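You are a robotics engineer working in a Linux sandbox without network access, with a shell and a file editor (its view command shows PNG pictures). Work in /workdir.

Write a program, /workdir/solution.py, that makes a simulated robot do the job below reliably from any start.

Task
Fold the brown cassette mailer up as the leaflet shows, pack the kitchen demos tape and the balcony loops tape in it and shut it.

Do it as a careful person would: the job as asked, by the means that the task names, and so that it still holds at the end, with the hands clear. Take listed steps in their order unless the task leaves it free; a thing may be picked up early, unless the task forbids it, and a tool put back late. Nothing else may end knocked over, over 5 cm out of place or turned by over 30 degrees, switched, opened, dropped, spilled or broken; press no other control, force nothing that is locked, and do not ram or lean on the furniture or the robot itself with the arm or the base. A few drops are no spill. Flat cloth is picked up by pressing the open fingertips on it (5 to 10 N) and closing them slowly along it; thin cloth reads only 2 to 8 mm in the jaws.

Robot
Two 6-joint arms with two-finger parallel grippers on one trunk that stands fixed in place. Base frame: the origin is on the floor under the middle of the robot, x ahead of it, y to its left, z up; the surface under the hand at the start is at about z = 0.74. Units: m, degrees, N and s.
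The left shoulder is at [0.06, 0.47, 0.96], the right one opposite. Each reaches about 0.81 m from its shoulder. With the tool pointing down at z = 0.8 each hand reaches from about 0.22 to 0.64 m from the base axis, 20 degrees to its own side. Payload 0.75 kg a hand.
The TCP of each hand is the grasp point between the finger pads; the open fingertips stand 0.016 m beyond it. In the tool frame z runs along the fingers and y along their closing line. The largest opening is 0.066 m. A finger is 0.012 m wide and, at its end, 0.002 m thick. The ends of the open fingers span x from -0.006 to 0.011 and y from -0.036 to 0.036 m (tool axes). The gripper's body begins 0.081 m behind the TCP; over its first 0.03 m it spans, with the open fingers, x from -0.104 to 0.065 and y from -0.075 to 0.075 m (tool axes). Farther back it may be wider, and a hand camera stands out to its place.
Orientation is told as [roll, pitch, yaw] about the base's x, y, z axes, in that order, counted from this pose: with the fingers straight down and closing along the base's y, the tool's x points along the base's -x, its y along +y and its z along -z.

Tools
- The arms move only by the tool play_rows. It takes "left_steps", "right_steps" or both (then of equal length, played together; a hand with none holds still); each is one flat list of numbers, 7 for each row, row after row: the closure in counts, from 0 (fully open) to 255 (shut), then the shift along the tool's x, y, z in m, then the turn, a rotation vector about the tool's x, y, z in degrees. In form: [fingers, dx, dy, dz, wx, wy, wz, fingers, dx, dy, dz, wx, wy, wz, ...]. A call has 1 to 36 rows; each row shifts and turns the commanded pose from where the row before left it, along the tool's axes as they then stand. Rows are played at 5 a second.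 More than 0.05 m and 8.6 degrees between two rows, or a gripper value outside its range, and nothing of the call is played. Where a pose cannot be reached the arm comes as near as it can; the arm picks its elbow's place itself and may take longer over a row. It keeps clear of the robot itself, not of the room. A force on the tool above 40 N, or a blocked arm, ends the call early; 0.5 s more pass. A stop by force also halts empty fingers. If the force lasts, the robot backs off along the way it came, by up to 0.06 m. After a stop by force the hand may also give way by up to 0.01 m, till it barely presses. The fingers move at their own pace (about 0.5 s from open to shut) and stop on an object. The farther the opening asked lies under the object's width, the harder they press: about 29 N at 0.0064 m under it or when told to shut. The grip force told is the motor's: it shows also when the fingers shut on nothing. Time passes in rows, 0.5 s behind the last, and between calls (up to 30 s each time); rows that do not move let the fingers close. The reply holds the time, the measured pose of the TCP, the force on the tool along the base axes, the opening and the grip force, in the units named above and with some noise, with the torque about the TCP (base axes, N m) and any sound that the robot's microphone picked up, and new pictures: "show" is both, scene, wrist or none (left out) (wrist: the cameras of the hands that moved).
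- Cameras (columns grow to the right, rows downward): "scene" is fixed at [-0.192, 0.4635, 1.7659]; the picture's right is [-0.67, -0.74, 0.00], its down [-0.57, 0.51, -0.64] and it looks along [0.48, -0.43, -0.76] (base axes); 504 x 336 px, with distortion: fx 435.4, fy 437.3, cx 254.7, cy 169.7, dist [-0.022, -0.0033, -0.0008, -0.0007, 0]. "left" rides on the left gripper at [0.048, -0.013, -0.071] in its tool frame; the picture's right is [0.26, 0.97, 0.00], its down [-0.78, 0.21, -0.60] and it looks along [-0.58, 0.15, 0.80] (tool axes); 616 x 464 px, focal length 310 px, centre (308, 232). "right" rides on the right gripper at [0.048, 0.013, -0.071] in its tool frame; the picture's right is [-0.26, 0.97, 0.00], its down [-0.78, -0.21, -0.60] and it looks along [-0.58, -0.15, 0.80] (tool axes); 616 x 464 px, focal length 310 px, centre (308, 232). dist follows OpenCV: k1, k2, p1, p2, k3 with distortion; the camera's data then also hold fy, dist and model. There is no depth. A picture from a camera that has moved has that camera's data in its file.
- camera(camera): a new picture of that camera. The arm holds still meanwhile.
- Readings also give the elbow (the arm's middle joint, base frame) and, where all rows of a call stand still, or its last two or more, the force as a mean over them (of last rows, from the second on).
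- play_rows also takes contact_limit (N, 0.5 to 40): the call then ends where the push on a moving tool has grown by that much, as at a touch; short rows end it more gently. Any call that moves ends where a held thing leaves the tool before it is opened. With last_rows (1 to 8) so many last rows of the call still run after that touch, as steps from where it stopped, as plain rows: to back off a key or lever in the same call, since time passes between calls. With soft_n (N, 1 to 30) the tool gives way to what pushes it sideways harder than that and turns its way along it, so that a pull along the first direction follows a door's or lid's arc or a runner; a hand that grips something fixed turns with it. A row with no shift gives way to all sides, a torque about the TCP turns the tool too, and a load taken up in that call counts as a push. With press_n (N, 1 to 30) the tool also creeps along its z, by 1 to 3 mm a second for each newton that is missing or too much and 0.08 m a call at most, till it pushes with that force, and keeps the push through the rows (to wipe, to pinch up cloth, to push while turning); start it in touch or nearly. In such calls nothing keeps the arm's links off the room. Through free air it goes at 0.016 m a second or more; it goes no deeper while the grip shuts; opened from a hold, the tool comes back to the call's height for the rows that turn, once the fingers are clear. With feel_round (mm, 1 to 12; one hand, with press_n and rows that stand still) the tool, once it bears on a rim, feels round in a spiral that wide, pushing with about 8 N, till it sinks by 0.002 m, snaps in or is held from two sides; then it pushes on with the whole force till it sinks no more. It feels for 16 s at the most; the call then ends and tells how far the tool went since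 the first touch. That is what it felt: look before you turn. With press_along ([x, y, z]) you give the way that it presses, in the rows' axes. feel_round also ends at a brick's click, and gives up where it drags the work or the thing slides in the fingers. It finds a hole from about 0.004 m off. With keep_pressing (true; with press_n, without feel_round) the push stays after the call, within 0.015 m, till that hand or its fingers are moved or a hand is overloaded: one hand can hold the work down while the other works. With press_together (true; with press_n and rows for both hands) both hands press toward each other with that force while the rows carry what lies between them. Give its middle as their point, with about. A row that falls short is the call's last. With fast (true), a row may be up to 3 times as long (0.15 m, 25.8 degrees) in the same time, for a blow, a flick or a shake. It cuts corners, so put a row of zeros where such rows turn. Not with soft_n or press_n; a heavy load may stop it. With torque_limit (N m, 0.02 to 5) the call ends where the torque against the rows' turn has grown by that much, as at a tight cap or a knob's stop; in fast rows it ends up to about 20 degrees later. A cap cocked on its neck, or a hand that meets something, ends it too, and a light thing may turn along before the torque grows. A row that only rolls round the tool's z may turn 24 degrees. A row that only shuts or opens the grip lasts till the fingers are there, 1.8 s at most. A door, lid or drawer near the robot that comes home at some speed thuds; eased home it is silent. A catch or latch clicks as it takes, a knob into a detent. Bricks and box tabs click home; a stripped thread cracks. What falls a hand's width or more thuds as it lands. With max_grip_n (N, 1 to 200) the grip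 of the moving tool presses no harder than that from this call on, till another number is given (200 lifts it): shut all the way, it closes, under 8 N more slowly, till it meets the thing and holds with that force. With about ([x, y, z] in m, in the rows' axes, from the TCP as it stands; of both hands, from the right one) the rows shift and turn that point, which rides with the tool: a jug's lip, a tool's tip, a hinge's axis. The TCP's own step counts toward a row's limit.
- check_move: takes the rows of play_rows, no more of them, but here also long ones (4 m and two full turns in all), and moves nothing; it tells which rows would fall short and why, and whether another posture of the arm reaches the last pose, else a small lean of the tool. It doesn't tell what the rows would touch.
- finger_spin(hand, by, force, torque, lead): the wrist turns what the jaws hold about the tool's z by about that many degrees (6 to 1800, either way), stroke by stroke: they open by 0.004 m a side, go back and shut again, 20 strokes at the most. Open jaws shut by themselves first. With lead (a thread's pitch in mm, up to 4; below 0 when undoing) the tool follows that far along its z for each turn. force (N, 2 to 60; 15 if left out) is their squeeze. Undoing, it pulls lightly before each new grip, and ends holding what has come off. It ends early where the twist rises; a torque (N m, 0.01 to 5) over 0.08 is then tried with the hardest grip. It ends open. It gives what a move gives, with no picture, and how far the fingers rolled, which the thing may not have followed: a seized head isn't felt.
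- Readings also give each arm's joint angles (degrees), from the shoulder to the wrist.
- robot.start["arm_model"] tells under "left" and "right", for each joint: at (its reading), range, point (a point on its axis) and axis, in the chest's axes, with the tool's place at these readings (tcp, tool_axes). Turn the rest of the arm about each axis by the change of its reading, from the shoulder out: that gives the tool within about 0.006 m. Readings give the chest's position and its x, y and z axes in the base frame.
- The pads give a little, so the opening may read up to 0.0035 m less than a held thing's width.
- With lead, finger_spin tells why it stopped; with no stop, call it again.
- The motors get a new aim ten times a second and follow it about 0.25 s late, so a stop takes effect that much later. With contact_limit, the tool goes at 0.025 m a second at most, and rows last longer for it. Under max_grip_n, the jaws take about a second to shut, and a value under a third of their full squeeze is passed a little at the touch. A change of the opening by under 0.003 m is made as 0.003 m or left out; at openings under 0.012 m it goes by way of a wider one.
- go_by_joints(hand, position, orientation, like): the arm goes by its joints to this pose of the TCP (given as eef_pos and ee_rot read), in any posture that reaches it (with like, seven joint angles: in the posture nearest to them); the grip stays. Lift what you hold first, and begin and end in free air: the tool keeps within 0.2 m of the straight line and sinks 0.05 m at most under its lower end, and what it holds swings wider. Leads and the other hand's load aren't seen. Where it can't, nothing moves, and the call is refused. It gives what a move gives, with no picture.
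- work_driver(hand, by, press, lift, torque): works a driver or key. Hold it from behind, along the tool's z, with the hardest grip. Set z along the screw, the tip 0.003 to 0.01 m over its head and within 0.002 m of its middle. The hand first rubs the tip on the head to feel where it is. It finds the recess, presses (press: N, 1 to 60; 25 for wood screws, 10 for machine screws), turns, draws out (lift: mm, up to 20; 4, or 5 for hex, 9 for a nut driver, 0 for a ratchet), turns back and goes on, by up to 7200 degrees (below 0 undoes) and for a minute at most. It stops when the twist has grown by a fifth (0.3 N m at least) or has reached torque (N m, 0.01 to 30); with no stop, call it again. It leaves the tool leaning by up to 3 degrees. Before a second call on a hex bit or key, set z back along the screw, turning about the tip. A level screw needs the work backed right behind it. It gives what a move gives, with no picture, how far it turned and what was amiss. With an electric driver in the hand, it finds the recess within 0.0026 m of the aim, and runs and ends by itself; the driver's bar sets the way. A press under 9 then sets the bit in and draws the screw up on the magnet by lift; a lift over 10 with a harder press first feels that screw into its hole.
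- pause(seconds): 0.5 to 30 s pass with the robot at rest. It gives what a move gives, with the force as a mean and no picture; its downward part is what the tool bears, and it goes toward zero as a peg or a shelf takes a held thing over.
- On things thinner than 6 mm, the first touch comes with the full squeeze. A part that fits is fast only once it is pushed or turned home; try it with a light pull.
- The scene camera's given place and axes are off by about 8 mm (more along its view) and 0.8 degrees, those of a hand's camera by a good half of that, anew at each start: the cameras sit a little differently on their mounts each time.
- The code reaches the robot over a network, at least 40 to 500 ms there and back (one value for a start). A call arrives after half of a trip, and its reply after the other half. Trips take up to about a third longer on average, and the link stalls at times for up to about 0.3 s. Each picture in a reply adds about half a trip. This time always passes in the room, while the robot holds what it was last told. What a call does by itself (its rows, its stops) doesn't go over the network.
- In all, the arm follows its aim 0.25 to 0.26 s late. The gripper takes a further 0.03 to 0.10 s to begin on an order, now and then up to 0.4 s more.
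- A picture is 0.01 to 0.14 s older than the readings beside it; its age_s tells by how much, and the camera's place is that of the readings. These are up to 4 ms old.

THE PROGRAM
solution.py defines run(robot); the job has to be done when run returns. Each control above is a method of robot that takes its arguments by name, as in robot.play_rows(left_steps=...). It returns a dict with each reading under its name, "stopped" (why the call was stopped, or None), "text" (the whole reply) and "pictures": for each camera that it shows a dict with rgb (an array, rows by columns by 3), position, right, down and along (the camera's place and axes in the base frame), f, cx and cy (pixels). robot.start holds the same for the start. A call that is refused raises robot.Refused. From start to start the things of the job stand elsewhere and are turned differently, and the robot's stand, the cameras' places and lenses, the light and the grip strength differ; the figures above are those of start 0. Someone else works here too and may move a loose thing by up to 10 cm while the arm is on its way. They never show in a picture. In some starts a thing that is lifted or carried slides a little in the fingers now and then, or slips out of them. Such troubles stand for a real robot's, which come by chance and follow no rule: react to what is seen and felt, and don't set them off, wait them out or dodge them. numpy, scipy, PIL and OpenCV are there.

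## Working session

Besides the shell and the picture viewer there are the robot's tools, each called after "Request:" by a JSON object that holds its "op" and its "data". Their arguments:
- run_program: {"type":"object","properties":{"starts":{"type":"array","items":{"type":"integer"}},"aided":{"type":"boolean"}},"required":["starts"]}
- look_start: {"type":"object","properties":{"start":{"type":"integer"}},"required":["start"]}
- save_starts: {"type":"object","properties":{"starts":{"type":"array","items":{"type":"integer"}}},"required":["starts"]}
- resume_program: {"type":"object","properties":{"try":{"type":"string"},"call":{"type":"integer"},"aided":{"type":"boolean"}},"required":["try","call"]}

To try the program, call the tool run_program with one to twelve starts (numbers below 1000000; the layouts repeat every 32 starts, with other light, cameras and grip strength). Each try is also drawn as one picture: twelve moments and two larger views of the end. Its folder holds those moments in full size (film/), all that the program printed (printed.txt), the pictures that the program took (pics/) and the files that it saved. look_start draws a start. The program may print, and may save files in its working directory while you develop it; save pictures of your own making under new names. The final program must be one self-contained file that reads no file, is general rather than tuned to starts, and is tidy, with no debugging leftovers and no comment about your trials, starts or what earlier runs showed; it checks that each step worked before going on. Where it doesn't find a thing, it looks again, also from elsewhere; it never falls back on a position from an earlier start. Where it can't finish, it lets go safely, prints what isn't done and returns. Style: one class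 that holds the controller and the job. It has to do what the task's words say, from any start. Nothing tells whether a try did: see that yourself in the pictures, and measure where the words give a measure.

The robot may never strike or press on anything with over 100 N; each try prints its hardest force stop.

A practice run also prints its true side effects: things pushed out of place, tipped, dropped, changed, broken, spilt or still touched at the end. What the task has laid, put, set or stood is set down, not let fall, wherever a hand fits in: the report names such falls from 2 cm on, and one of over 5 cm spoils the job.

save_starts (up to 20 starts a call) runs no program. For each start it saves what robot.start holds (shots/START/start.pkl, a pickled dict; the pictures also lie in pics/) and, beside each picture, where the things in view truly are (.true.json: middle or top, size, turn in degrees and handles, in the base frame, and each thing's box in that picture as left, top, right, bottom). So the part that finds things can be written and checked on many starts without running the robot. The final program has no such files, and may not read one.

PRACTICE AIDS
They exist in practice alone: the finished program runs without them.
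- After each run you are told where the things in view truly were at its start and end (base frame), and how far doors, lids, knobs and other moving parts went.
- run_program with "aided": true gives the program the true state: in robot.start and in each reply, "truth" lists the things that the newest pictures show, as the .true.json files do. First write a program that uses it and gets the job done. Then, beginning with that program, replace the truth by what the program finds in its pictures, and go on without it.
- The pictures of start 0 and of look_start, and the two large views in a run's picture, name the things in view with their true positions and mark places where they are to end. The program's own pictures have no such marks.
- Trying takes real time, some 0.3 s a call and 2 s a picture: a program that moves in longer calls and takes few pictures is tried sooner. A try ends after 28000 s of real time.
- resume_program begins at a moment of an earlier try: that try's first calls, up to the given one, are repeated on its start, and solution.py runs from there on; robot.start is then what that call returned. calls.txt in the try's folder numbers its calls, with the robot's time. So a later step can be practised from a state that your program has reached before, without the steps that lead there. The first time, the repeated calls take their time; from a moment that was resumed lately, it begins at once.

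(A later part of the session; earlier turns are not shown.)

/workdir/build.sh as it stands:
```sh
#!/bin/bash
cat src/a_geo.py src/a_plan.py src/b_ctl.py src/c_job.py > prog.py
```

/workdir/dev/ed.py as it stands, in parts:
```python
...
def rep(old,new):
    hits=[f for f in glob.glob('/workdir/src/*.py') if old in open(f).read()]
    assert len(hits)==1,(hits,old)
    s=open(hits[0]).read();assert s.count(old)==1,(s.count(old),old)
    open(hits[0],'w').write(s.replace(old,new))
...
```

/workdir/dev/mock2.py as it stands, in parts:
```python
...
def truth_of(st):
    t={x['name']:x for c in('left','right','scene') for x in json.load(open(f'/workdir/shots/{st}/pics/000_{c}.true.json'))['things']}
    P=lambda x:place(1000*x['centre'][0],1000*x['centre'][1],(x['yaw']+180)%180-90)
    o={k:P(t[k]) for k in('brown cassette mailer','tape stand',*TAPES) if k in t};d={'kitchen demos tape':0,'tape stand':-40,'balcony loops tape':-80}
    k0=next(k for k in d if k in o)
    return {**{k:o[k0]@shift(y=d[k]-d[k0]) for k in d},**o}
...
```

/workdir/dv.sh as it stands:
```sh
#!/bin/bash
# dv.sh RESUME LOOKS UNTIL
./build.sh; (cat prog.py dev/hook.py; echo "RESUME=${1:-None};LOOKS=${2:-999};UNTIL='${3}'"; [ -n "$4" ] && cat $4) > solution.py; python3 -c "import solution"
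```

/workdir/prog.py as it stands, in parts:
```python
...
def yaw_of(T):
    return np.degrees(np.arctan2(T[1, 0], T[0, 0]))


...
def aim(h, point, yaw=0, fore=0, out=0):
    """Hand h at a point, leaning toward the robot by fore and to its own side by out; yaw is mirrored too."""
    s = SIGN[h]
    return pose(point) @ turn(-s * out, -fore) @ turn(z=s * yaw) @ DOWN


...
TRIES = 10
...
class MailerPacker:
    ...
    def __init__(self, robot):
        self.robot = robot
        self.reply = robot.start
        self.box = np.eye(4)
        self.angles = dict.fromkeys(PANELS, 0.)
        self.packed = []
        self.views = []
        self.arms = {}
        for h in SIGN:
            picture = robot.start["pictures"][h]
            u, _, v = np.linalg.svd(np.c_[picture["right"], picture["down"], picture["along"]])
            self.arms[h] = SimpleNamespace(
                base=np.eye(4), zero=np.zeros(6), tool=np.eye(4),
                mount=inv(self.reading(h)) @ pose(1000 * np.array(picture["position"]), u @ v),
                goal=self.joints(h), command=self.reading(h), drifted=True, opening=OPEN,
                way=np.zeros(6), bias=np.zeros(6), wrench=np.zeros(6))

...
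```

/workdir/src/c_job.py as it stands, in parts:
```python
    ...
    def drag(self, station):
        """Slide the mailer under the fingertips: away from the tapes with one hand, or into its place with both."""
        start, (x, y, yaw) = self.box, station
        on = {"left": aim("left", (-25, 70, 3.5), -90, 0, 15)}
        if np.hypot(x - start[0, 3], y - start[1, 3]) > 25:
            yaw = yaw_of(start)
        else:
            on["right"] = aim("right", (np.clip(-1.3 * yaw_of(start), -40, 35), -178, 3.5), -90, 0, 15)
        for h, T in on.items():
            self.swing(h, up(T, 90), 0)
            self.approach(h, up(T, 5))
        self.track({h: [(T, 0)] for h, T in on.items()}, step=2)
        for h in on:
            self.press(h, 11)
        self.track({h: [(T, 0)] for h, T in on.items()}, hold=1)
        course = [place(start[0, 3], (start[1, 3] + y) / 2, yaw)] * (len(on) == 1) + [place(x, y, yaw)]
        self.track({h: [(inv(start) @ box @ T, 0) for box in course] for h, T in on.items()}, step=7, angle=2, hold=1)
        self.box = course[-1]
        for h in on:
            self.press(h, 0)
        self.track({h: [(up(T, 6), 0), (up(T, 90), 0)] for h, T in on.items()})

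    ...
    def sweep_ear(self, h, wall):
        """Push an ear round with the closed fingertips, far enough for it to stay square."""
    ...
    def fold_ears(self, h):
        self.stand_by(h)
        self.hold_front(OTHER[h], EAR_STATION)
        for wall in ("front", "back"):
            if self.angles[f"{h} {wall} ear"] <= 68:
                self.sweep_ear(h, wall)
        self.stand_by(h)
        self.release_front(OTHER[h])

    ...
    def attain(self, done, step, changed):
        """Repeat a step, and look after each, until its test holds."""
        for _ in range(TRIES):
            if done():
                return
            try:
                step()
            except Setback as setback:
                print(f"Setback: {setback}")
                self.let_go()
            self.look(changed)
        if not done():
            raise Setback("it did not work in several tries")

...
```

```bash
cd /workdir && cat dev/mock2.py dev/hook.py dev/ed.py dev/u6.py
```

```text
"""offline check of prog.py: python3 dev/mock2.py layout [first stage] [last stage]"""
import sys,pickle,json,inspect
sys.path.insert(0,'/workdir')
from prog import *
import prog
np.set_printoptions(precision=1,suppress=True,linewidth=200)
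def cloud(poly):
    p=np.array(poly,np.float32);g=np.stack(np.meshgrid(np.arange(p[:,0].min(),p[:,0].max()+1,6),np.arange(p[:,1].min(),p[:,1].max()+1,6)),-1).reshape(-1,2)
    g=[q for q in g if cv2.pointPolygonTest(p,(float(q[0]),float(q[1])),False)>=0]
    for a,b in zip(p,np.roll(p,1,0)): g+=[a+(b-a)*t for t in np.linspace(0,1,int(norm(b-a)/3)+2)]
    return np.c_[g,np.full(len(g),1.5),np.ones(len(g))]
CL={n:cloud(v[3]) for n,v in PANELS.items()}
def boxes(h):
    cy=-13 if h=='left' else 13
    return dict(rail=(-34,12,-77,77,88,113),cam=(10,59,cy-9,cy+9,82,105),motor=(-46,12,-20,20,113,150),d405=(-114,-45,-23,23,106,152),wrist=(-36,30,-30,30,150,240))
def boxpts(b,step=10):
    g=np.stack(np.meshgrid(*[np.linspace(b[2*i],b[2*i+1],int((b[2*i+1]-b[2*i])/step)+2) for i in range(3)]),-1).reshape(-1,3)
    return g[np.any([np.isclose(g[:,i],b[2*i+k]) for i in range(3) for k in(0,1)],0)]
def hom(p): return np.c_[p,np.ones(len(p))]
def sdbox(p,b):
    d=np.maximum(np.array(b[::2])-p,p-np.array(b[1::2]));return norm(np.maximum(d,0),axis=1)+np.minimum(d.max(1),0)
def fingerpts(w):
    return np.array([(x,sg*(w/2+y),s) for s in np.arange(0,89,8.) for x in np.linspace(-4.8-min(.364*s,24),4.8+min(.2*s,13),3) for y in(0,min(2+.43*s,25)) for sg in(1,-1)])
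def sdf(h,T,w,X):
    p=(X@inv(T).T)[:,:3]*[1,1,-1];out={k:sdbox(p,b) for k,b in boxes(h).items()}
    s=p[:,2];y=abs(p[:,1])-w/2
    out['finger']=np.max([-s,s-88,(-p[:,0]-4.8-.364*s)/1.064,(p[:,0]-4.8-.2*s)/1.02,-p[:,0]-29,p[:,0]-18,-y,(y-2-.43*s)/1.09,y-25],0)
    return out
BODY={h:np.vstack([boxpts(b,14) for b in boxes(h).values()]) for h in SIGN}
def truth_of(st):
    t={x['name']:x for c in('left','right','scene') for x in json.load(open(f'/workdir/shots/{st}/pics/000_{c}.true.json'))['things']}
    P=lambda x:place(1000*x['centre'][0],1000*x['centre'][1],(x['yaw']+180)%180-90)
    o={k:P(t[k]) for k in('brown cassette mailer','tape stand',*TAPES) if k in t};d={'kitchen demos tape':0,'tape stand':-40,'balcony loops tape':-80}
    k0=next(k for k in d if k in o)
    return {**{k:o[k0]@shift(y=d[k]-d[k0]) for k in d},**o}
class Robot:
    Refused=RuntimeError
    def __init__(s,st): s.start=pickle.load(open(f'/workdir/shots/{st}/start.pkl','rb'))
class M(MailerPacker):
    def __init__(s,st):
        s.live=False;super().__init__(Robot(st));s.live=True;s.t=truth_of(st);s.box=s.t['brown cassette mailer'];s.rows=0;s.held=None;s.quiet=False;s.shown=set();s.worst={}
    def joints(s,h): return s.arms[h].goal if s.live else super().joints(h)
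    def width(s,h): return s.arms[h].opening
    def check_grip(s,*a): pass
    def settle(s,h): pass
    def view(s,h,picture=None): return SimpleNamespace(joints=s.joints(h),hand=h)
    views=[]
    def locate(s,views,changed): return SimpleNamespace(box=s.box,angles=s.angles,quality=1)
    def search_box(s,*a): return s.box
    def fit_tape(s,views,colour,g): return s.t[{v:k for k,v in TAPES.items()}[colour]]@shift(z=44),1
    def adjust(s,views):
        print('views',[sum(v.hand==h for v in views) for h in SIGN]);return True
    def call(s,tool,**a):
        s.reply={**s.reply,'stopped':None}
        if tool=='play_rows': s.rows+=len(a.get('left_steps') or a['right_steps'])/7+4
        if tool=='pause': s.rows+=5*a['seconds']
        if tool=='go_by_joints':
            h=a['hand'];s.check([{h:(q,s.arms[h].opening)} for q in np.linspace(s.before,s.arms[h].goal,16)],True)
    def command(s,h,q):
        s.before=s.arms[h].goal;return super().command(h,q)
    def play(s,paths,**o):
        seq=[{} for _ in next(iter(paths.values()))]
        for h,p in paths.items():
            q=s.arms[h].goal
            for i,(T,w) in enumerate(p): q=s.solve(h,T,q);seq[i][h]=(q,w)
        s.check(seq);super().play(paths,**o)
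    def check(s,seq,jump=False):
        names=[f.function for f in inspect.stack(0)];free='swing' in names or 'go_to_lookout' in names or 'look' in names
        rep={};F=folded(s.angles);last={h:a.goal for h,a in s.arms.items()}
        def note(k,v,i):
            if v<rep.get(k,(1e9,))[0]: rep[k]=(v,i)
        obj={k:CL[k]@(s.box@F[k]).T for k in CL}
        obj['stand']=hom(boxpts((-70,70,-65,65,0,27)))@s.t['tape stand'].T
        for n in TAPES:
            if n not in s.packed: obj[n[:3]]=hom(boxpts((-55,55,-8.5,8.5,9,79),8))@s.t[n].T
        key=list(obj);X=np.vstack(list(obj.values()));own=np.concatenate([[i]*len(v) for i,v in enumerate(obj.values())])
        for i,row in enumerate(seq):
            st={h:row.get(h,(a.goal,a.opening)) for h,a in s.arms.items()}
            T={h:s.tcp(h,st[h][0])@TIP for h in SIGN};fp={h:fingerpts(st[h][1]) for h in SIGN}
            pts={h:hom(np.vstack([BODY[h],fp[h]])*[1,1,-1])@T[h].T for h in SIGN}
            fa={}
            for h in SIGN: p=linkage(h,st[h][0])[0];fa[h]=np.linspace(p[2],p[4],12)
            note('arm-arm',norm(fa['left'][:,None]-fa['right'][None],axis=2).min()-80,i)
            for h in SIGN:
                q,w=st[h];o=OTHER[h]
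                for part,d in sdf(h,T[h],w,pts[o]).items(): note(f'{h[0]} {part}-other',d.min()-15,i)
                note(f'{h[0]} arm-other',norm(fa[h][:,None]-pts[o][None,::3,:3],axis=2).min()-40,i)
                if h not in row: continue
                m=np.degrees(np.minimum(q-JOINT_RANGE[:,0],JOINT_RANGE[:,1]-q));note(h[0]+' joint%d'%m.argmin(),m.min()-5,i);note(h[0]+' stretch',np.degrees(q[2])-30,i)
                if not jump: note(h[0]+' jump',25-np.degrees(abs(q-last[h])).max(),i)
                last[h]=q
                near=norm(X[:,:3]-T[h][:3,3],axis=1)<280
                if near.any():
                  for part,d in sdf(h,T[h],w,X[near]).items():
                    for k in np.unique(own[near][d<12]):
                        if part=='finger' and not free and key[k] in CL: continue
                        note(f'{h[0]} {part}-{key[k]}',d[own[near]==k].min()-(10 if free else 6),i)
                d=norm(fa[h][:,None]-X[None,::5,:3],axis=2).min(0);note(f'{h[0]} arm-{key[own[::5][d.argmin()]]}',d.min()-40,i)
                Y=pts[h];n=len(fp[h]);note(h[0]+' plate',np.maximum(Y[:,0]-172,Y[:,2]-833).min()-13,i);note(h[0]+' table',Y[:-n,2].min()-748,i);note(h[0]+' tips-table',Y[-n:,2].min()-739.5,i)
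        bad={k:v for k,v in rep.items() if v[0]<0}
        if bad:
            where=[f'{f.function}:{f.lineno}' for f in inspect.stack(0) if f.filename.endswith('prog.py') and f.function not in('play','track','move','approach','attain')]
            line=' '+' '.join(where)+(' JUMP' if jump else '')+f' {len(seq)} rows: '+', '.join(f'{k} {v:.0f}@{i}' for k,(v,i) in bad.items())
            if line not in s.shown: print(line)
            s.shown.add(line)
    def find_tape(s,name):
        def cp(views,colour,plane,half,size): return inv(plane)@s.t[name]@shift(z=79),np.zeros(2)
        prog.colour_patch=cp;return super().find_tape(name)
    def pack_tape(s,name):
        s.k=getattr(s,'k',0)+1;prog.colour_patch=lambda *a:(shift(0,-8),np.array([-99*(s.k%2),0]));super().pack_tape(name)
    def drag(s,station):
        super().drag(station)
def go(st,first=0,last=99):
    m=M(st)
    if first<=0: m.calibrate();m.look()
    for i,(name,done,step,changed) in enumerate(m.stages()):
        if i+1>last: break
        if i+1<first: chk=m.check;m.check=lambda *a:None
        else: print('STAGE',i+1,name,round(m.rows/5))
        for k in range(10):
            if done(): break
            try: step()
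            except Setback as e:
                import traceback;print('  SETBACK',e,[f'{f.name}:{f.lineno}' for f in traceback.extract_tb(e.__traceback__)][1:]);return
            m.look(changed)
        else: print('NOT DONE')
        if i+1<first: del m.check
    print('time',m.rows/5)
if __name__=='__main__':
    go(*map(int,sys.argv[1:]))


# ================= development hook
import pickle, time
np.set_printoptions(precision=1, suppress=True, linewidth=200)
NAMES={'front wall':'front','back wall':'back','lid':'lid','tuck flap':'flap',**{f'{s} {n}':f'{s} {k}' for s in SIGN for n,k in(('front ear','front ear'),('back ear','back ear'),('outer wall','outer'),('wall top','top'),('inner wall','inner'),('lid wing','wing'))}}
def short(n): return ''.join(w[0] for w in n.split()) if ' ' in n else n[:2]
class Stop(Exception): pass
class Dev(MailerPacker):
    def __init__(s,robot):
        s.n=0;s.seen=[];s.truth={};s.skip=0;s.looks=0
        if RESUME:
            s.__dict__.update(pickle.load(open(f'/workdir/runs/{RESUME[0]}/s{RESUME[1]}.pkl','rb')));s.robot=robot;s.reply={**s.reply,**robot.start};s.skip=1;s.looks=0
        else: super().__init__(robot)
    def call(s,tool,**a):
        s.n+=1;super().call(tool,**a)
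        if s.reply.get('stopped'): print(' ',s.n,'STOP',s.reply['stopped'][:80])
        if s.reply.get('heard'): print(' ',s.n,'heard',s.reply['heard'])
        for t in s.reply.get('truth',[]): s.truth[t['name']]=t
    def view(s,h,picture=None):
        v=super().view(h,picture);p=picture or s.reply['pictures'][h]
        s.seen.append(dict(n=s.n,hand=h,joints=v.joints,opening=v.opening,focal=v.focal,centre=v.centre,camera=v.camera,png=cv2.imencode('.png',p['rgb'])[1]));return v
    def mark(s):
        pickle.dump({k:({x:y for x,y in v.items() if x!='pictures'} if k=='reply' else v) for k,v in s.__dict__.items() if k not in('robot','seen','views')},open(f's{s.n}.pkl','wb'))
    def true_state(s):
        m=s.truth.get('brown cassette mailer')
        return (place(1000*m['centre'][0],1000*m['centre'][1],m['yaw']+90) if m else None),{NAMES[n[22:]]:t['now'] for n,t in s.truth.items() if n[22:] in NAMES}
    def calibrate(s):
        if not RESUME: super().calibrate()
    def adjust(s,views):
        prior=pickle.dumps((s.box,s.arms));t=time.process_time();ok=super().adjust(views)
        pickle.dump((prior,s.seen[-len(views):],s.true_state()),open(f'cal{s.n}.pkl','wb'))
        print(s.n,'CAL',ok,'good',[sum(hasattr(v,'seen') and v.hand==h for v in views) for h in SIGN],'misfit %.2f'%getattr(s,'misfit',-1),'cpu %.0f'%(time.process_time()-t),*[np.degrees(a.zero) for a in s.arms.values()]);return ok
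    def locate(s,views,changed):
        t=time.process_time();fit=super().locate(views,changed);s.fit=(fit.quality,fit.hits,time.process_time()-t)
        pickle.dump((s.box,dict(s.angles),changed,s.seen[-len(views):],s.true_state(),list(s.packed)),open(f'look{s.n}.pkl','wb'));return fit
    def look(s,changed=()):
        if s.skip:
            s.skip=0;s.views=[s.view(h) for h in SIGN];return
        s.truth={};super().look(changed);B,A=s.true_state()
        print(f"{s.n} t{s.reply['clock']:.0f} box {s.box[0,3]:.0f},{s.box[1,3]:.0f},{yaw_of(s.box):.0f}",'' if B is None else f'e{twist(inv(B)@s.box)[[0,1,5]]}',f'q{s.fit[0]:.2f} c{s.fit[2]:.0f}',
              ' '.join(f"{short(k)}={v:.0f}"+(f"/{A[k]:.0f}" if k in A else '') for k,v in s.angles.items() if k in changed or abs(v-A.get(k,v))>5))
        s.mark();s.looks+=1
        if s.looks>=LOOKS: raise Stop
    def find_tape(s,name):
        k=len(s.seen);s.truth={};T=super().find_tape(name);t=s.truth.get(name);pickle.dump((name,s.seen[k:],t),open(f'tape{s.n}.pkl','wb'))
        print(' ',s.n,name,T[:2,3],'%.1f'%yaw_of(T),t and (t['centre'],t['yaw']+90));return T
    def centre_tape(s,name,offset,top):
        t=s.truth.get(name);B=s.true_state()[0];print('  centre',offset,t and ((inv(B)@[*np.array(t['centre'])*1000,1])[:3],t['yaw']-yaw_of(B),t['tilt']),colour_patch(s.views,TAPES[name],s.box@shift(z=top),(52,76),TAPE[::2])[1]);super().centre_tape(name,offset,top)
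        t=s.truth.get(name)
    def pack_tape(s,name):
        if s.packed: s.where(s.packed[-1])
        super().pack_tape(name)
    def crease_flap(s): s.where(s.packed[-1]);super().crease_flap()
    def where(s,name):
        t=s.truth.get(name);B=s.true_state()[0];top=3+17*len(s.packed);P,e=colour_patch(s.views,TAPES[name],s.box@shift(z=top),(52,76),TAPE[::2]);print('  lies',P[:2,3],'%.0f'%yaw_of(P),e,t and B is not None and (inv(B)@[*np.array(t['centre'])*1000,1])[:3])
    def attain(s,done,step,changed):
        if UNTIL and getattr(step,'func',step).__name__==UNTIL: raise Stop
        super().attain(done,step,changed)
def run(robot):
    import contextlib
    with open('log.txt','w',buffering=1) as f,contextlib.redirect_stdout(f):
        try: Dev(robot).run()
        except Stop: print('stopped by hook')
    L=open('log.txt').read().splitlines();print(sum('Setback' in l for l in L),'setbacks;',L[-1][:100])
import sys,glob
def rep(old,new):
    hits=[f for f in glob.glob('/workdir/src/*.py') if old in open(f).read()]
    assert len(hits)==1,(hits,old)
    s=open(hits[0]).read();assert s.count(old)==1,(s.count(old),old)
    open(hits[0],'w').write(s.replace(old,new))
def redef(name,new):
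    """replace a function or method by name"""
    import re
    for f in glob.glob('/workdir/src/*.py'):
        s=open(f).read();m=re.search(r'^( *)def %s\(.*?(?=\n+(?:\1(?:def |# ---)|[^ \n])|\n*\Z)'%name,s,re.S|re.M)
        if m:
            open(f,'w').write(s[:m.start()]+new.strip('\n')+s[m.end():]);return
    raise KeyError(name)
from mock2 import *
for d in((0,0,12),(0,0,-14),(15,-15,12),(-60,50,0),(50,-70,0)):
    m=M(2);m.angles['back']=77;m.box=place(*np.add(FRONT_STATION,d));m.look();print(d)
    try: m.drag(FRONT_STATION)
    except Setback as e: print(e)
```

```bash
cd /workdir && python3 - <<'E'
import sys;sys.path.insert(0,'dev')
from ed import *
rep('''        on = {"left": aim("left", (-25, 70, 3.5), -90, 0, 15)}
        if np.hypot(x - start[0, 3], y - start[1, 3]) > 25:
            yaw = yaw_of(start)
        else:
            on["right"] = aim("right", (np.clip(-1.3 * yaw_of(start), -40, 35), -178, 3.5), -90, 0, 15)
''','''        on = {"left": aim("left", (30 if self.angles["back"] < 20 else -25, 70, 3.5), -90, 0, 15)}
        if np.hypot(x - start[0, 3], y - start[1, 3]) > 25:
            yaw = yaw_of(start)
        else:
            on["right"] = aim("right", (np.clip(-1.3 * yaw_of(start), -10, 35), -178, 3.5), -90, 0, 15)
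''')
E
./build.sh; for l in 5 11 21 23 26 29 16 25; do (echo L$l; python3 dev/mock2.py $l 1 1 2>&1 | grep -v STAGE | cut -c1-250) > /tmp/m$l.txt & [ $((l%2)) = 1 ] && wait; done; wait; cat /tmp/m{5,11,21,23,26,29,16,25}.txt; python3 dev/mock2.py 2 6 6 | cut -c1-250
```

```text
L5
 drag:805 fold_wall:855 5 rows: l plate -7@3
 drag:806 fold_wall:855 3 rows: l plate -9@2
 drag:809 fold_wall:855 2 rows: l plate -9@0
 drag:811 fold_wall:855 18 rows: l plate -9@0
 swing:614 drag:804 fold_wall:855 6 rows: r stretch -0@5
 drag:805 fold_wall:855 5 rows: r joint1 -2@3
 drag:806 fold_wall:855 3 rows: r joint1 -2@2
 drag:809 fold_wall:855 2 rows: r joint1 -2@0
 drag:811 fold_wall:855 16 rows: r joint1 -0@0
time 137.0
L11
  SETBACK the right hand does not reach ['fold_wall:855', 'drag:112', 'drag:804', 'swing:600', 'solve:530', 'inverse:141']
L21
time 119.6
L23
 drag:805 fold_wall:855 5 rows: r plate -13@3
 drag:806 fold_wall:855 3 rows: r plate -13@2
 drag:809 fold_wall:855 2 rows: r plate -13@0
 drag:811 fold_wall:855 16 rows: r plate -8@0
time 138.8
L26
 drag:805 fold_wall:855 5 rows: r plate -13@3
 drag:806 fold_wall:855 3 rows: r plate -13@2
 drag:809 fold_wall:855 2 rows: r plate -13@0
 drag:811 fold_wall:855 16 rows: r plate -8@0
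time 138.4
L29
 drag:805 fold_wall:855 5 rows: r plate -16@3
 drag:806 fold_wall:855 3 rows: r plate -21@2
 drag:809 fold_wall:855 2 rows: r plate -21@0
 drag:811 fold_wall:855 18 rows: r plate -16@0
time 136.6
L16
 drag:805 fold_wall:855 5 rows: r plate -3@3
 drag:806 fold_wall:855 3 rows: r plate -3@1
 drag:809 fold_wall:855 2 rows: r plate -3@0
 drag:811 fold_wall:855 14 rows: r cam-kit -1@12
time 136.4
L25
time 119.4
STAGE 6 left side wall rolled 633
 sweep_ear:921 fold_left_side:1102 13 rows: l d405-left wing -11@11
 sweep_ear:924 fold_left_side:1102 8 rows: l d405-left wing -8@0
 sweep_ear:921 fold_left_side:1102 13 rows: l d405-left wing -5@11
 sweep_ear:924 fold_left_side:1102 8 rows: l d405-left wing -1@0
 roll_over:1017 fold_left_side:1104 25 rows: l rail-other -0@23, r rail-other -0@23, l cam-left wing -2@23
 release_side:1092 fold_left_side:1105 2 rows: l rail-other -0@0, r rail-other -0@0
 release_side:1093 fold_left_side:1105 5 rows: l rail-other -1@0, r rail-other -1@0
 roll_over:1017 close_side:1029 fold_left_side:1106 11 rows: l cam-left wing -6@9, l rail-left inner -10@9, l cam-lid -1@9
 close_side:1031 fold_left_side:1106 9 rows: l rail-left inner -16@6, l cam-lid -6@3, l cam-left wing -6@2
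 close_side:1033 fold_left_side:1106 13 rows: l rail-left inner -16@7, l cam-lid -6@0, l cam-left wing -6@0
 close_side:1037 fold_left_side:1106 3 rows: l cam-left wing -6@0
 close_side:1038 fold_left_side:1106 1 rows: l cam-left wing -6@0
 close_side:1039 fold_left_side:1106 7 rows: l cam-left wing -6@0
 close_side:1041 fold_left_side:1106 8 rows: l cam-left wing -6@0
 close_side:1043 fold_left_side:1106 4 rows: l cam-left wing -6@0
 close_side:1044 fold_left_side:1106 4 rows: l cam-left wing -6@1
time 802.0
```

```bash
cd /workdir && python3 - <<'E'
import sys;sys.path.insert(0,'dev')
from mock2 import *
for l in range(32):
    t=truth_of(l);b=t['brown cassette mailer'];k=t['kitchen demos tape']
    print(l,b[:2,3].round(),round(yaw_of(b)),k[:2,3].round(),round(yaw_of(k)),end=' | ' if l%3<2 else '\n')
E
cat runs/052_start7/log.txt | cut -c1-220
```

```text
0 [331.  41.] -12 [ 412. -227.] 34 | 1 [353.  96.] 10 [ 461. -164.] -6 | 2 [336.  35.] -4 [ 395. -265.] -7
3 [355.  17.] 16 [ 382. -219.] 16 | 4 [324. 133.] -4 [ 417. -165.] -4 | 5 [268. 118.] 28 [ 394. -117.] -7
6 [353.  12.] -10 [ 482. -215.] -7 | 7 [391.  49.] 22 [ 401. -226.] -3 | 8 [314.  55.] -1 [ 448. -232.] -16
9 [395. 118.] 11 [ 442. -173.] 8 | 10 [319.  40.] 27 [ 377. -227.] -4 | 11 [369. 190.] 34 [ 341. -120.] 10
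12 [298. 127.] 19 [ 387. -116.] -4 | 13 [303. 150.] -4 [ 406. -125.] 15 | 14 [309.  98.] -24 [ 387. -113.] -7
15 [301.  57.] 1 [ 389. -227.] -3 | 16 [265. 158.] -24 [382. -51.] 9 | 17 [285. 139.] 20 [ 367. -111.] 17
18 [341. 133.] 3 [ 363. -178.] 15 | 19 [328.  70.] -23 [ 434. -173.] 3 | 20 [360. -19.] -3 [ 441. -266.] 7
21 [314. 203.] 20 [350. -66.] -3 | 22 [375. 140.] 6 [ 489. -126.] 1 | 23 [376.  86.] -29 [ 315. -143.] 23
24 [323. 172.] -11 [ 374. -110.] 16 | 25 [301. 194.] -16 [441. -92.] -5 | 26 [286.  84.] -29 [ 370. -179.] 15
27 [317.  61.] -11 [ 396. -138.] -20 | 28 [335. 140.] 10 [ 397. -182.] -16 | 29 [353. 184.] -32 [ 359. -129.] -7
30 [362.  94.] -22 [ 400. -224.] 13 | 31 [279. 142.] -10 [ 359. -167.] -2 | cat: runs/052_start7/log.txt: No such file or directory
```

```bash
cd /workdir && ls runs | tail -8; for d in runs/05[1-9]*; do echo $d; cut -c1-200 $d/log.txt | tail -22; done
```

```text
049_start2
050_start2
050_start5
051_start2
052_start16
052_start23
052_start5
052_start7
runs/051_start2
runs/052_start16
runs/052_start23
runs/052_start5
runs/052_start7cut: runs/051_start2/log.txt: No such file or directory
cut: runs/052_start16/log.txt: No such file or directory
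cut: runs/052_start23/log.txt: No such file or directory
cut: runs/052_start5/log.txt: No such file or directory
cut: runs/052_start7/log.txt: No such file or directory
```

```bash
cd /workdir && ls runs/052_start7 | head -20; find runs/052_start7 -name 'log*'; for d in runs/051_start2 runs/052_start7; do echo $d; cut -c1-200 $(find $d -name 'log.txt' -o -name printed.txt| head -1) | tail -30; done
```

```text
cal48.pkl
calls.txt
film
film.png
look109.pkl
look126.pkl
look140.pkl
look153.pkl
look169.pkl
look200.pkl
look231.pkl
look258.pkl
look291.pkl
look321.pkl
look348.pkl
look378.pkl
look407.pkl
look434.pkl
look463.pkl
look490.pkl
runs/051_start2
257 t766 box 338,126,-5 e[ 1.3  0.7 -0.1] q0.84 c1 lbe=83/77 lo=0/11 ro=52/51 rt=27/29 ri=2/2
  273 heard click, click
289 t851 box 337,121,-5 e[ 0.4  0.3 -0. ] q0.84 c0 lfe=87/82 lbe=83/72 lo=0/9 ro=91/90 rt=89/90 ri=88/89
  307 STOP stopped in row 9 (left hand): the held thing left the tool; the commanded pose i
  313 heard click, click
327 t937 box 362,115,-10 e[1.3 0.8 0.2] q0.92 c1 lo=90/90 lt=90/90 li=88/90
  334 kitchen demos tape [ 397.5 -264.5] -6.5 ([0.395, -0.265, 0.784], -7.0)
  350 STOP stopped in row 3 (right hand): the held thing left the tool; the commanded pose 
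357 t998 box 363,114,-10 e[1.5 0.6 0.2] q0.93 c0 
Setback: the right hand does not reach
364 t1017 box 362,114,-10 e[1.4 0.4 0.2] q0.92 c0 
Setback: the right hand does not reach
371 t1036 box 362,114,-10 e[1.3 0.7 0.2] q0.92 c0 
Setback: the right hand does not reach
378 t1054 box 362,114,-10 e[1.4 0.7 0.2] q0.92 c0 
Setback: the right hand does not reach
385 t1073 box 363,114,-10 e[1.4 0.6 0.2] q0.91 c0 
Setback: the right hand does not reach
392 t1092 box 363,114,-10 e[1.5 0.7 0.2] q0.93 c0 
Setback: the right hand does not reach
399 t1111 box 363,114,-10 e[1.5 0.5 0.2] q0.93 c0 
Setback: the right hand does not reach
406 t1130 box 363,114,-10 e[1.6 0.5 0.2] q0.92 c0 
Setback: the right hand does not reach
413 t1148 box 362,114,-10 e[1.2 0.6 0.2] q0.91 c0 
Setback: the right hand does not reach
420 t1167 box 363,114,-10 e[1.5 0.6 0.2] q0.92 c0 rfe=84/89
Setback: the right hand does not reach
427 t1186 box 362,114,-10 e[1.4 0.7 0.2] q0.92 c0 rfe=84/89
Stopped: it did not work in several tries. Not done: balcony loops tape packed, tuck flap bent, left wing bent, right wing bent, lid shut.
runs/052_start7
126 t318 box 418,222,-13 e[-0.6  0.8 -0.5] q0.94 c0 ba=77/76 lbe=-1/-2
140 t349 box 417,223,-12 e[-1.8  1.3 -0.7] q0.94 c0 fr=-0 lfe=8/8
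153 t379 box 417,220,-10 e[-1.5  1.2 -0.3] q0.94 c0 fr=-0 lfe=28/28
169 t453 box 346,193,-7 e[-1.5  1.4 -0.7] q0.95 c0 fr=80 lfe=-0/-0
200 t581 box 347,192,-7 e[-1.   0.5  0.1] q0.94 c0 fr=79 ba=65 lfe=88/88 lbe=83/74
231 t716 box 346,193,-7 e[-1.3  1.4 -0.2] q0.96 c1 fr=80/79 ba=62/62 lbe=83/74 rfe=84/83 rbe=79/78
258 t811 box 338,125,-5 e[-1.2  1.8 -0. ] q0.85 c1 lbe=82/73 lo=0/10 ro=49/51 rt=30/28 ri=-1/1
  273 heard click, click
291 t902 box 332,121,-7 e[-2.4  1.7 -0. ] q0.81 c1 lfe=88/83 lbe=82/67 lo=0/9 ro=92/90 rt=77/91 ri=88/88
Setback: the left hand does not hold the side wall: it is 1.8 mm open
321 t977 box 358,115,-14 e[-2.5  0.8 -0.2] q0.92 c1 lbe=83/71 lo=7 lt=27 li=7/-0 rt=78/90
Setback: the left hand does not hold the side wall: it is 1.8 mm open
348 t1048 box 357,117,-18 e[-2.8  1.5 -0.2] q0.90 c1 lbe=83/71 lo=7 lt=21 li=14/0 rt=78/89
Setback: the left hand does not hold the side wall: it is 1.8 mm open
378 t1122 box 360,114,-14 e[-2.   1.4  0.1] q0.91 c1 lbe=83/72 lo=7 lt=20 li=14/0 rt=78/88
Setback: the left hand does not hold the side wall: it is 1.8 mm open
407 t1195 box 358,118,-17 e[-2.8  1.  -0.3] q0.89 c1 lbe=83/72 lo=7 lt=22 li=13/0 rt=78/88
Setback: the left hand does not hold the side wall: it is 1.8 mm open
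434 t1266 box 359,113,-14 e[-2.4  0.5  0.1] q0.90 c1 lbe=83/72 lo=7 lt=25 li=8/0 rt=78/88
Setback: the left hand does not hold the side wall: it is 1.8 mm open
463 t1339 box 350,118,-24 e[-2.6 -0.4 -1.2] q0.87 c1 lfe=89/81 lbe=83/72 lo=6 lt=24 li=13/0 rt=78/88
Setback: the left hand does not hold the side wall: it is 1.8 mm open
490 t1410 box 356,113,-15 e[-1.9  1.6 -0.3] q0.89 c1 lbe=83/72 lo=6 lt=18 li=17/1 rt=78/88
Setback: the left hand does not hold the side wall: it is 1.8 mm open
520 t1485 box 353,113,-17 e[-2.8  1.  -0.2] q0.88 c1 lfe=89/83 lbe=84/72 lo=6 lt=20 li=15/0 rt=78/88
Setback: the left hand does not hold the side wall: it is 1.8 mm open
550 t1559 box 353,113,-16 e[-2.1  0.9 -0.2] q0.89 c1 lbe=84/72 lo=5 lt=21 li=17/0 rt=78/87
Setback: the left hand does not hold the side wall: it is 1.8 mm open
580 t1633 box 353,114,-17 e[-2.3  0.8 -0.5] q0.88 c1 lfe=89/83 lbe=84/72 lo=5 lt=26 li=10/0 rt=78/87
Stopped: it did not work in several tries. Not done: left side wall rolled, kitchen demos tape packed, balcony loops tape packed, tuck flap bent, left wing bent, right wing bent, lid shut.
```

```bash
cd /workdir && python3 - <<'E'
import sys;sys.path.insert(0,'dev')
from ed import *
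rep('''        start, (x, y, yaw) = self.box, station
        on = {"left": aim("left", (30 if self.angles["back"] < 20 else -25, 70, 3.5), -90, 0, 15)}
        if np.hypot(x - start[0, 3], y - start[1, 3]) > 25:
            yaw = yaw_of(start)
        else:
            on["right"] = aim("right", (np.clip(-1.3 * yaw_of(start), -10, 35), -178, 3.5), -90, 0, 15)
''','''        start, (x, y, yaw) = self.box, station
        skew = yaw_of(start) - yaw
        on = {"left": aim("left", (30 if self.angles["back"] < 20 else -25, 70, 3.5), -90, -8, 15)}
        if np.hypot(x + max(-.7 * skew, 0) - start[0, 3], y - start[1, 3]) > 25:
            x, yaw = x + max(-.7 * skew, 0), yaw + skew
        else:
            on["right"] = aim("right", (np.clip(-1.3 * yaw_of(start), -40, 35), -178, 3.5), -90, 0, 15)
''')
rep('''        for wall in ("front", "back"):
            self.sweep_ear(h, wall)
        self.scoop_side''','''        for wall in ("front", "back") if self.attempt else ("back",):
            self.sweep_ear(h, wall)
        self.scoop_side''')
rep('''        for _ in range(TRIES):
            if done():''','''        for self.attempt in range(TRIES):
            if done():''')
rep('''        self.views = []
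''','''        self.views = []
        self.attempt = 0
''')
E
./build.sh; for l in 5 11 21 23 26 29 16 14; do (echo L$l; python3 dev/mock2.py $l 1 1 2>&1 | grep -v STAGE | cut -c1-250) > /tmp/m$l.txt & [ $((l%2)) = 1 ] && wait; done; wait; cat /tmp/m{5,11,21,23,26,29,16,14}.txt
```

```text
L5
time 137.0
L11
time 136.4
L21
 drag:807 fold_wall:857 5 rows: r cam-kit -4@3
 drag:808 fold_wall:857 3 rows: r cam-kit -5@2
 drag:811 fold_wall:857 2 rows: r cam-kit -5@0
 drag:813 fold_wall:857 12 rows: r cam-kit -5@0
time 119.6
L23
time 138.6
L26
time 138.6
L29
 drag:807 fold_wall:857 5 rows: r plate -0@3
 drag:808 fold_wall:857 3 rows: r plate -0@1
 drag:811 fold_wall:857 2 rows: r plate -0@0
time 136.0
L16
 drag:813 fold_wall:857 14 rows: r cam-kit -1@12
time 136.8
L14
time 137.2
```

```bash
cd /workdir && sed -i 's/-178, 3.5), -90, 0, 15)/-178, 3.5), -90, 0, 9)/' src/c_job.py && ./build.sh; for l in 5 11 21 29 16 14; do (echo L$l; python3 dev/mock2.py $l 1 1 2>&1 | grep -v STAGE | cut -c1-250) > /tmp/m$l.txt & [ $((l%2)) = 1 ] && wait; done; wait; cat /tmp/m{5,11,21,29,16,14}.txt; ./dv.sh None 45
```

```text
L5
time 137.0
L11
 swing:615 drag:806 fold_wall:857 6 rows: r stretch -3@5
 drag:807 fold_wall:857 5 rows: r joint1 -2@3
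 drag:808 fold_wall:857 3 rows: r joint1 -3@2
 drag:811 fold_wall:857 2 rows: r joint1 -3@0
 drag:813 fold_wall:857 19 rows: r joint1 -1@0
time 136.4
L21
time 119.6
L29
time 136.0
L16
time 136.8
L14
time 137.2
```

```bash
cd /workdir && python3 - <<'E'
import sys;sys.path.insert(0,'dev')
from ed import *
rep('''        skew = yaw_of(start) - yaw
''','''        skew = yaw_of(start) - yaw
        turning_x = x - min(.7 * skew, 12)
''')
rep('''        if np.hypot(x + max(-.7 * skew, 0) - start[0, 3], y - start[1, 3]) > 25:
            x, yaw = x + max(-.7 * skew, 0), yaw + skew
''','''        if np.hypot(turning_x - start[0, 3], y - start[1, 3]) > 25:
            x, yaw = turning_x, yaw + skew
''')
E
./build.sh; for l in 5 11 21 10; do (echo L$l; python3 dev/mock2.py $l 1 1 2>&1 | grep -v STAGE | cut -c1-250) > /tmp/m$l.txt & [ $((l%2)) = 1 ] && wait; done; wait; cat /tmp/m{5,11,21,10}.txt; ./dv.sh None 45
```

```text
L5
time 136.8
L11
time 136.8
L21
time 119.6
L10
time 138.6
```

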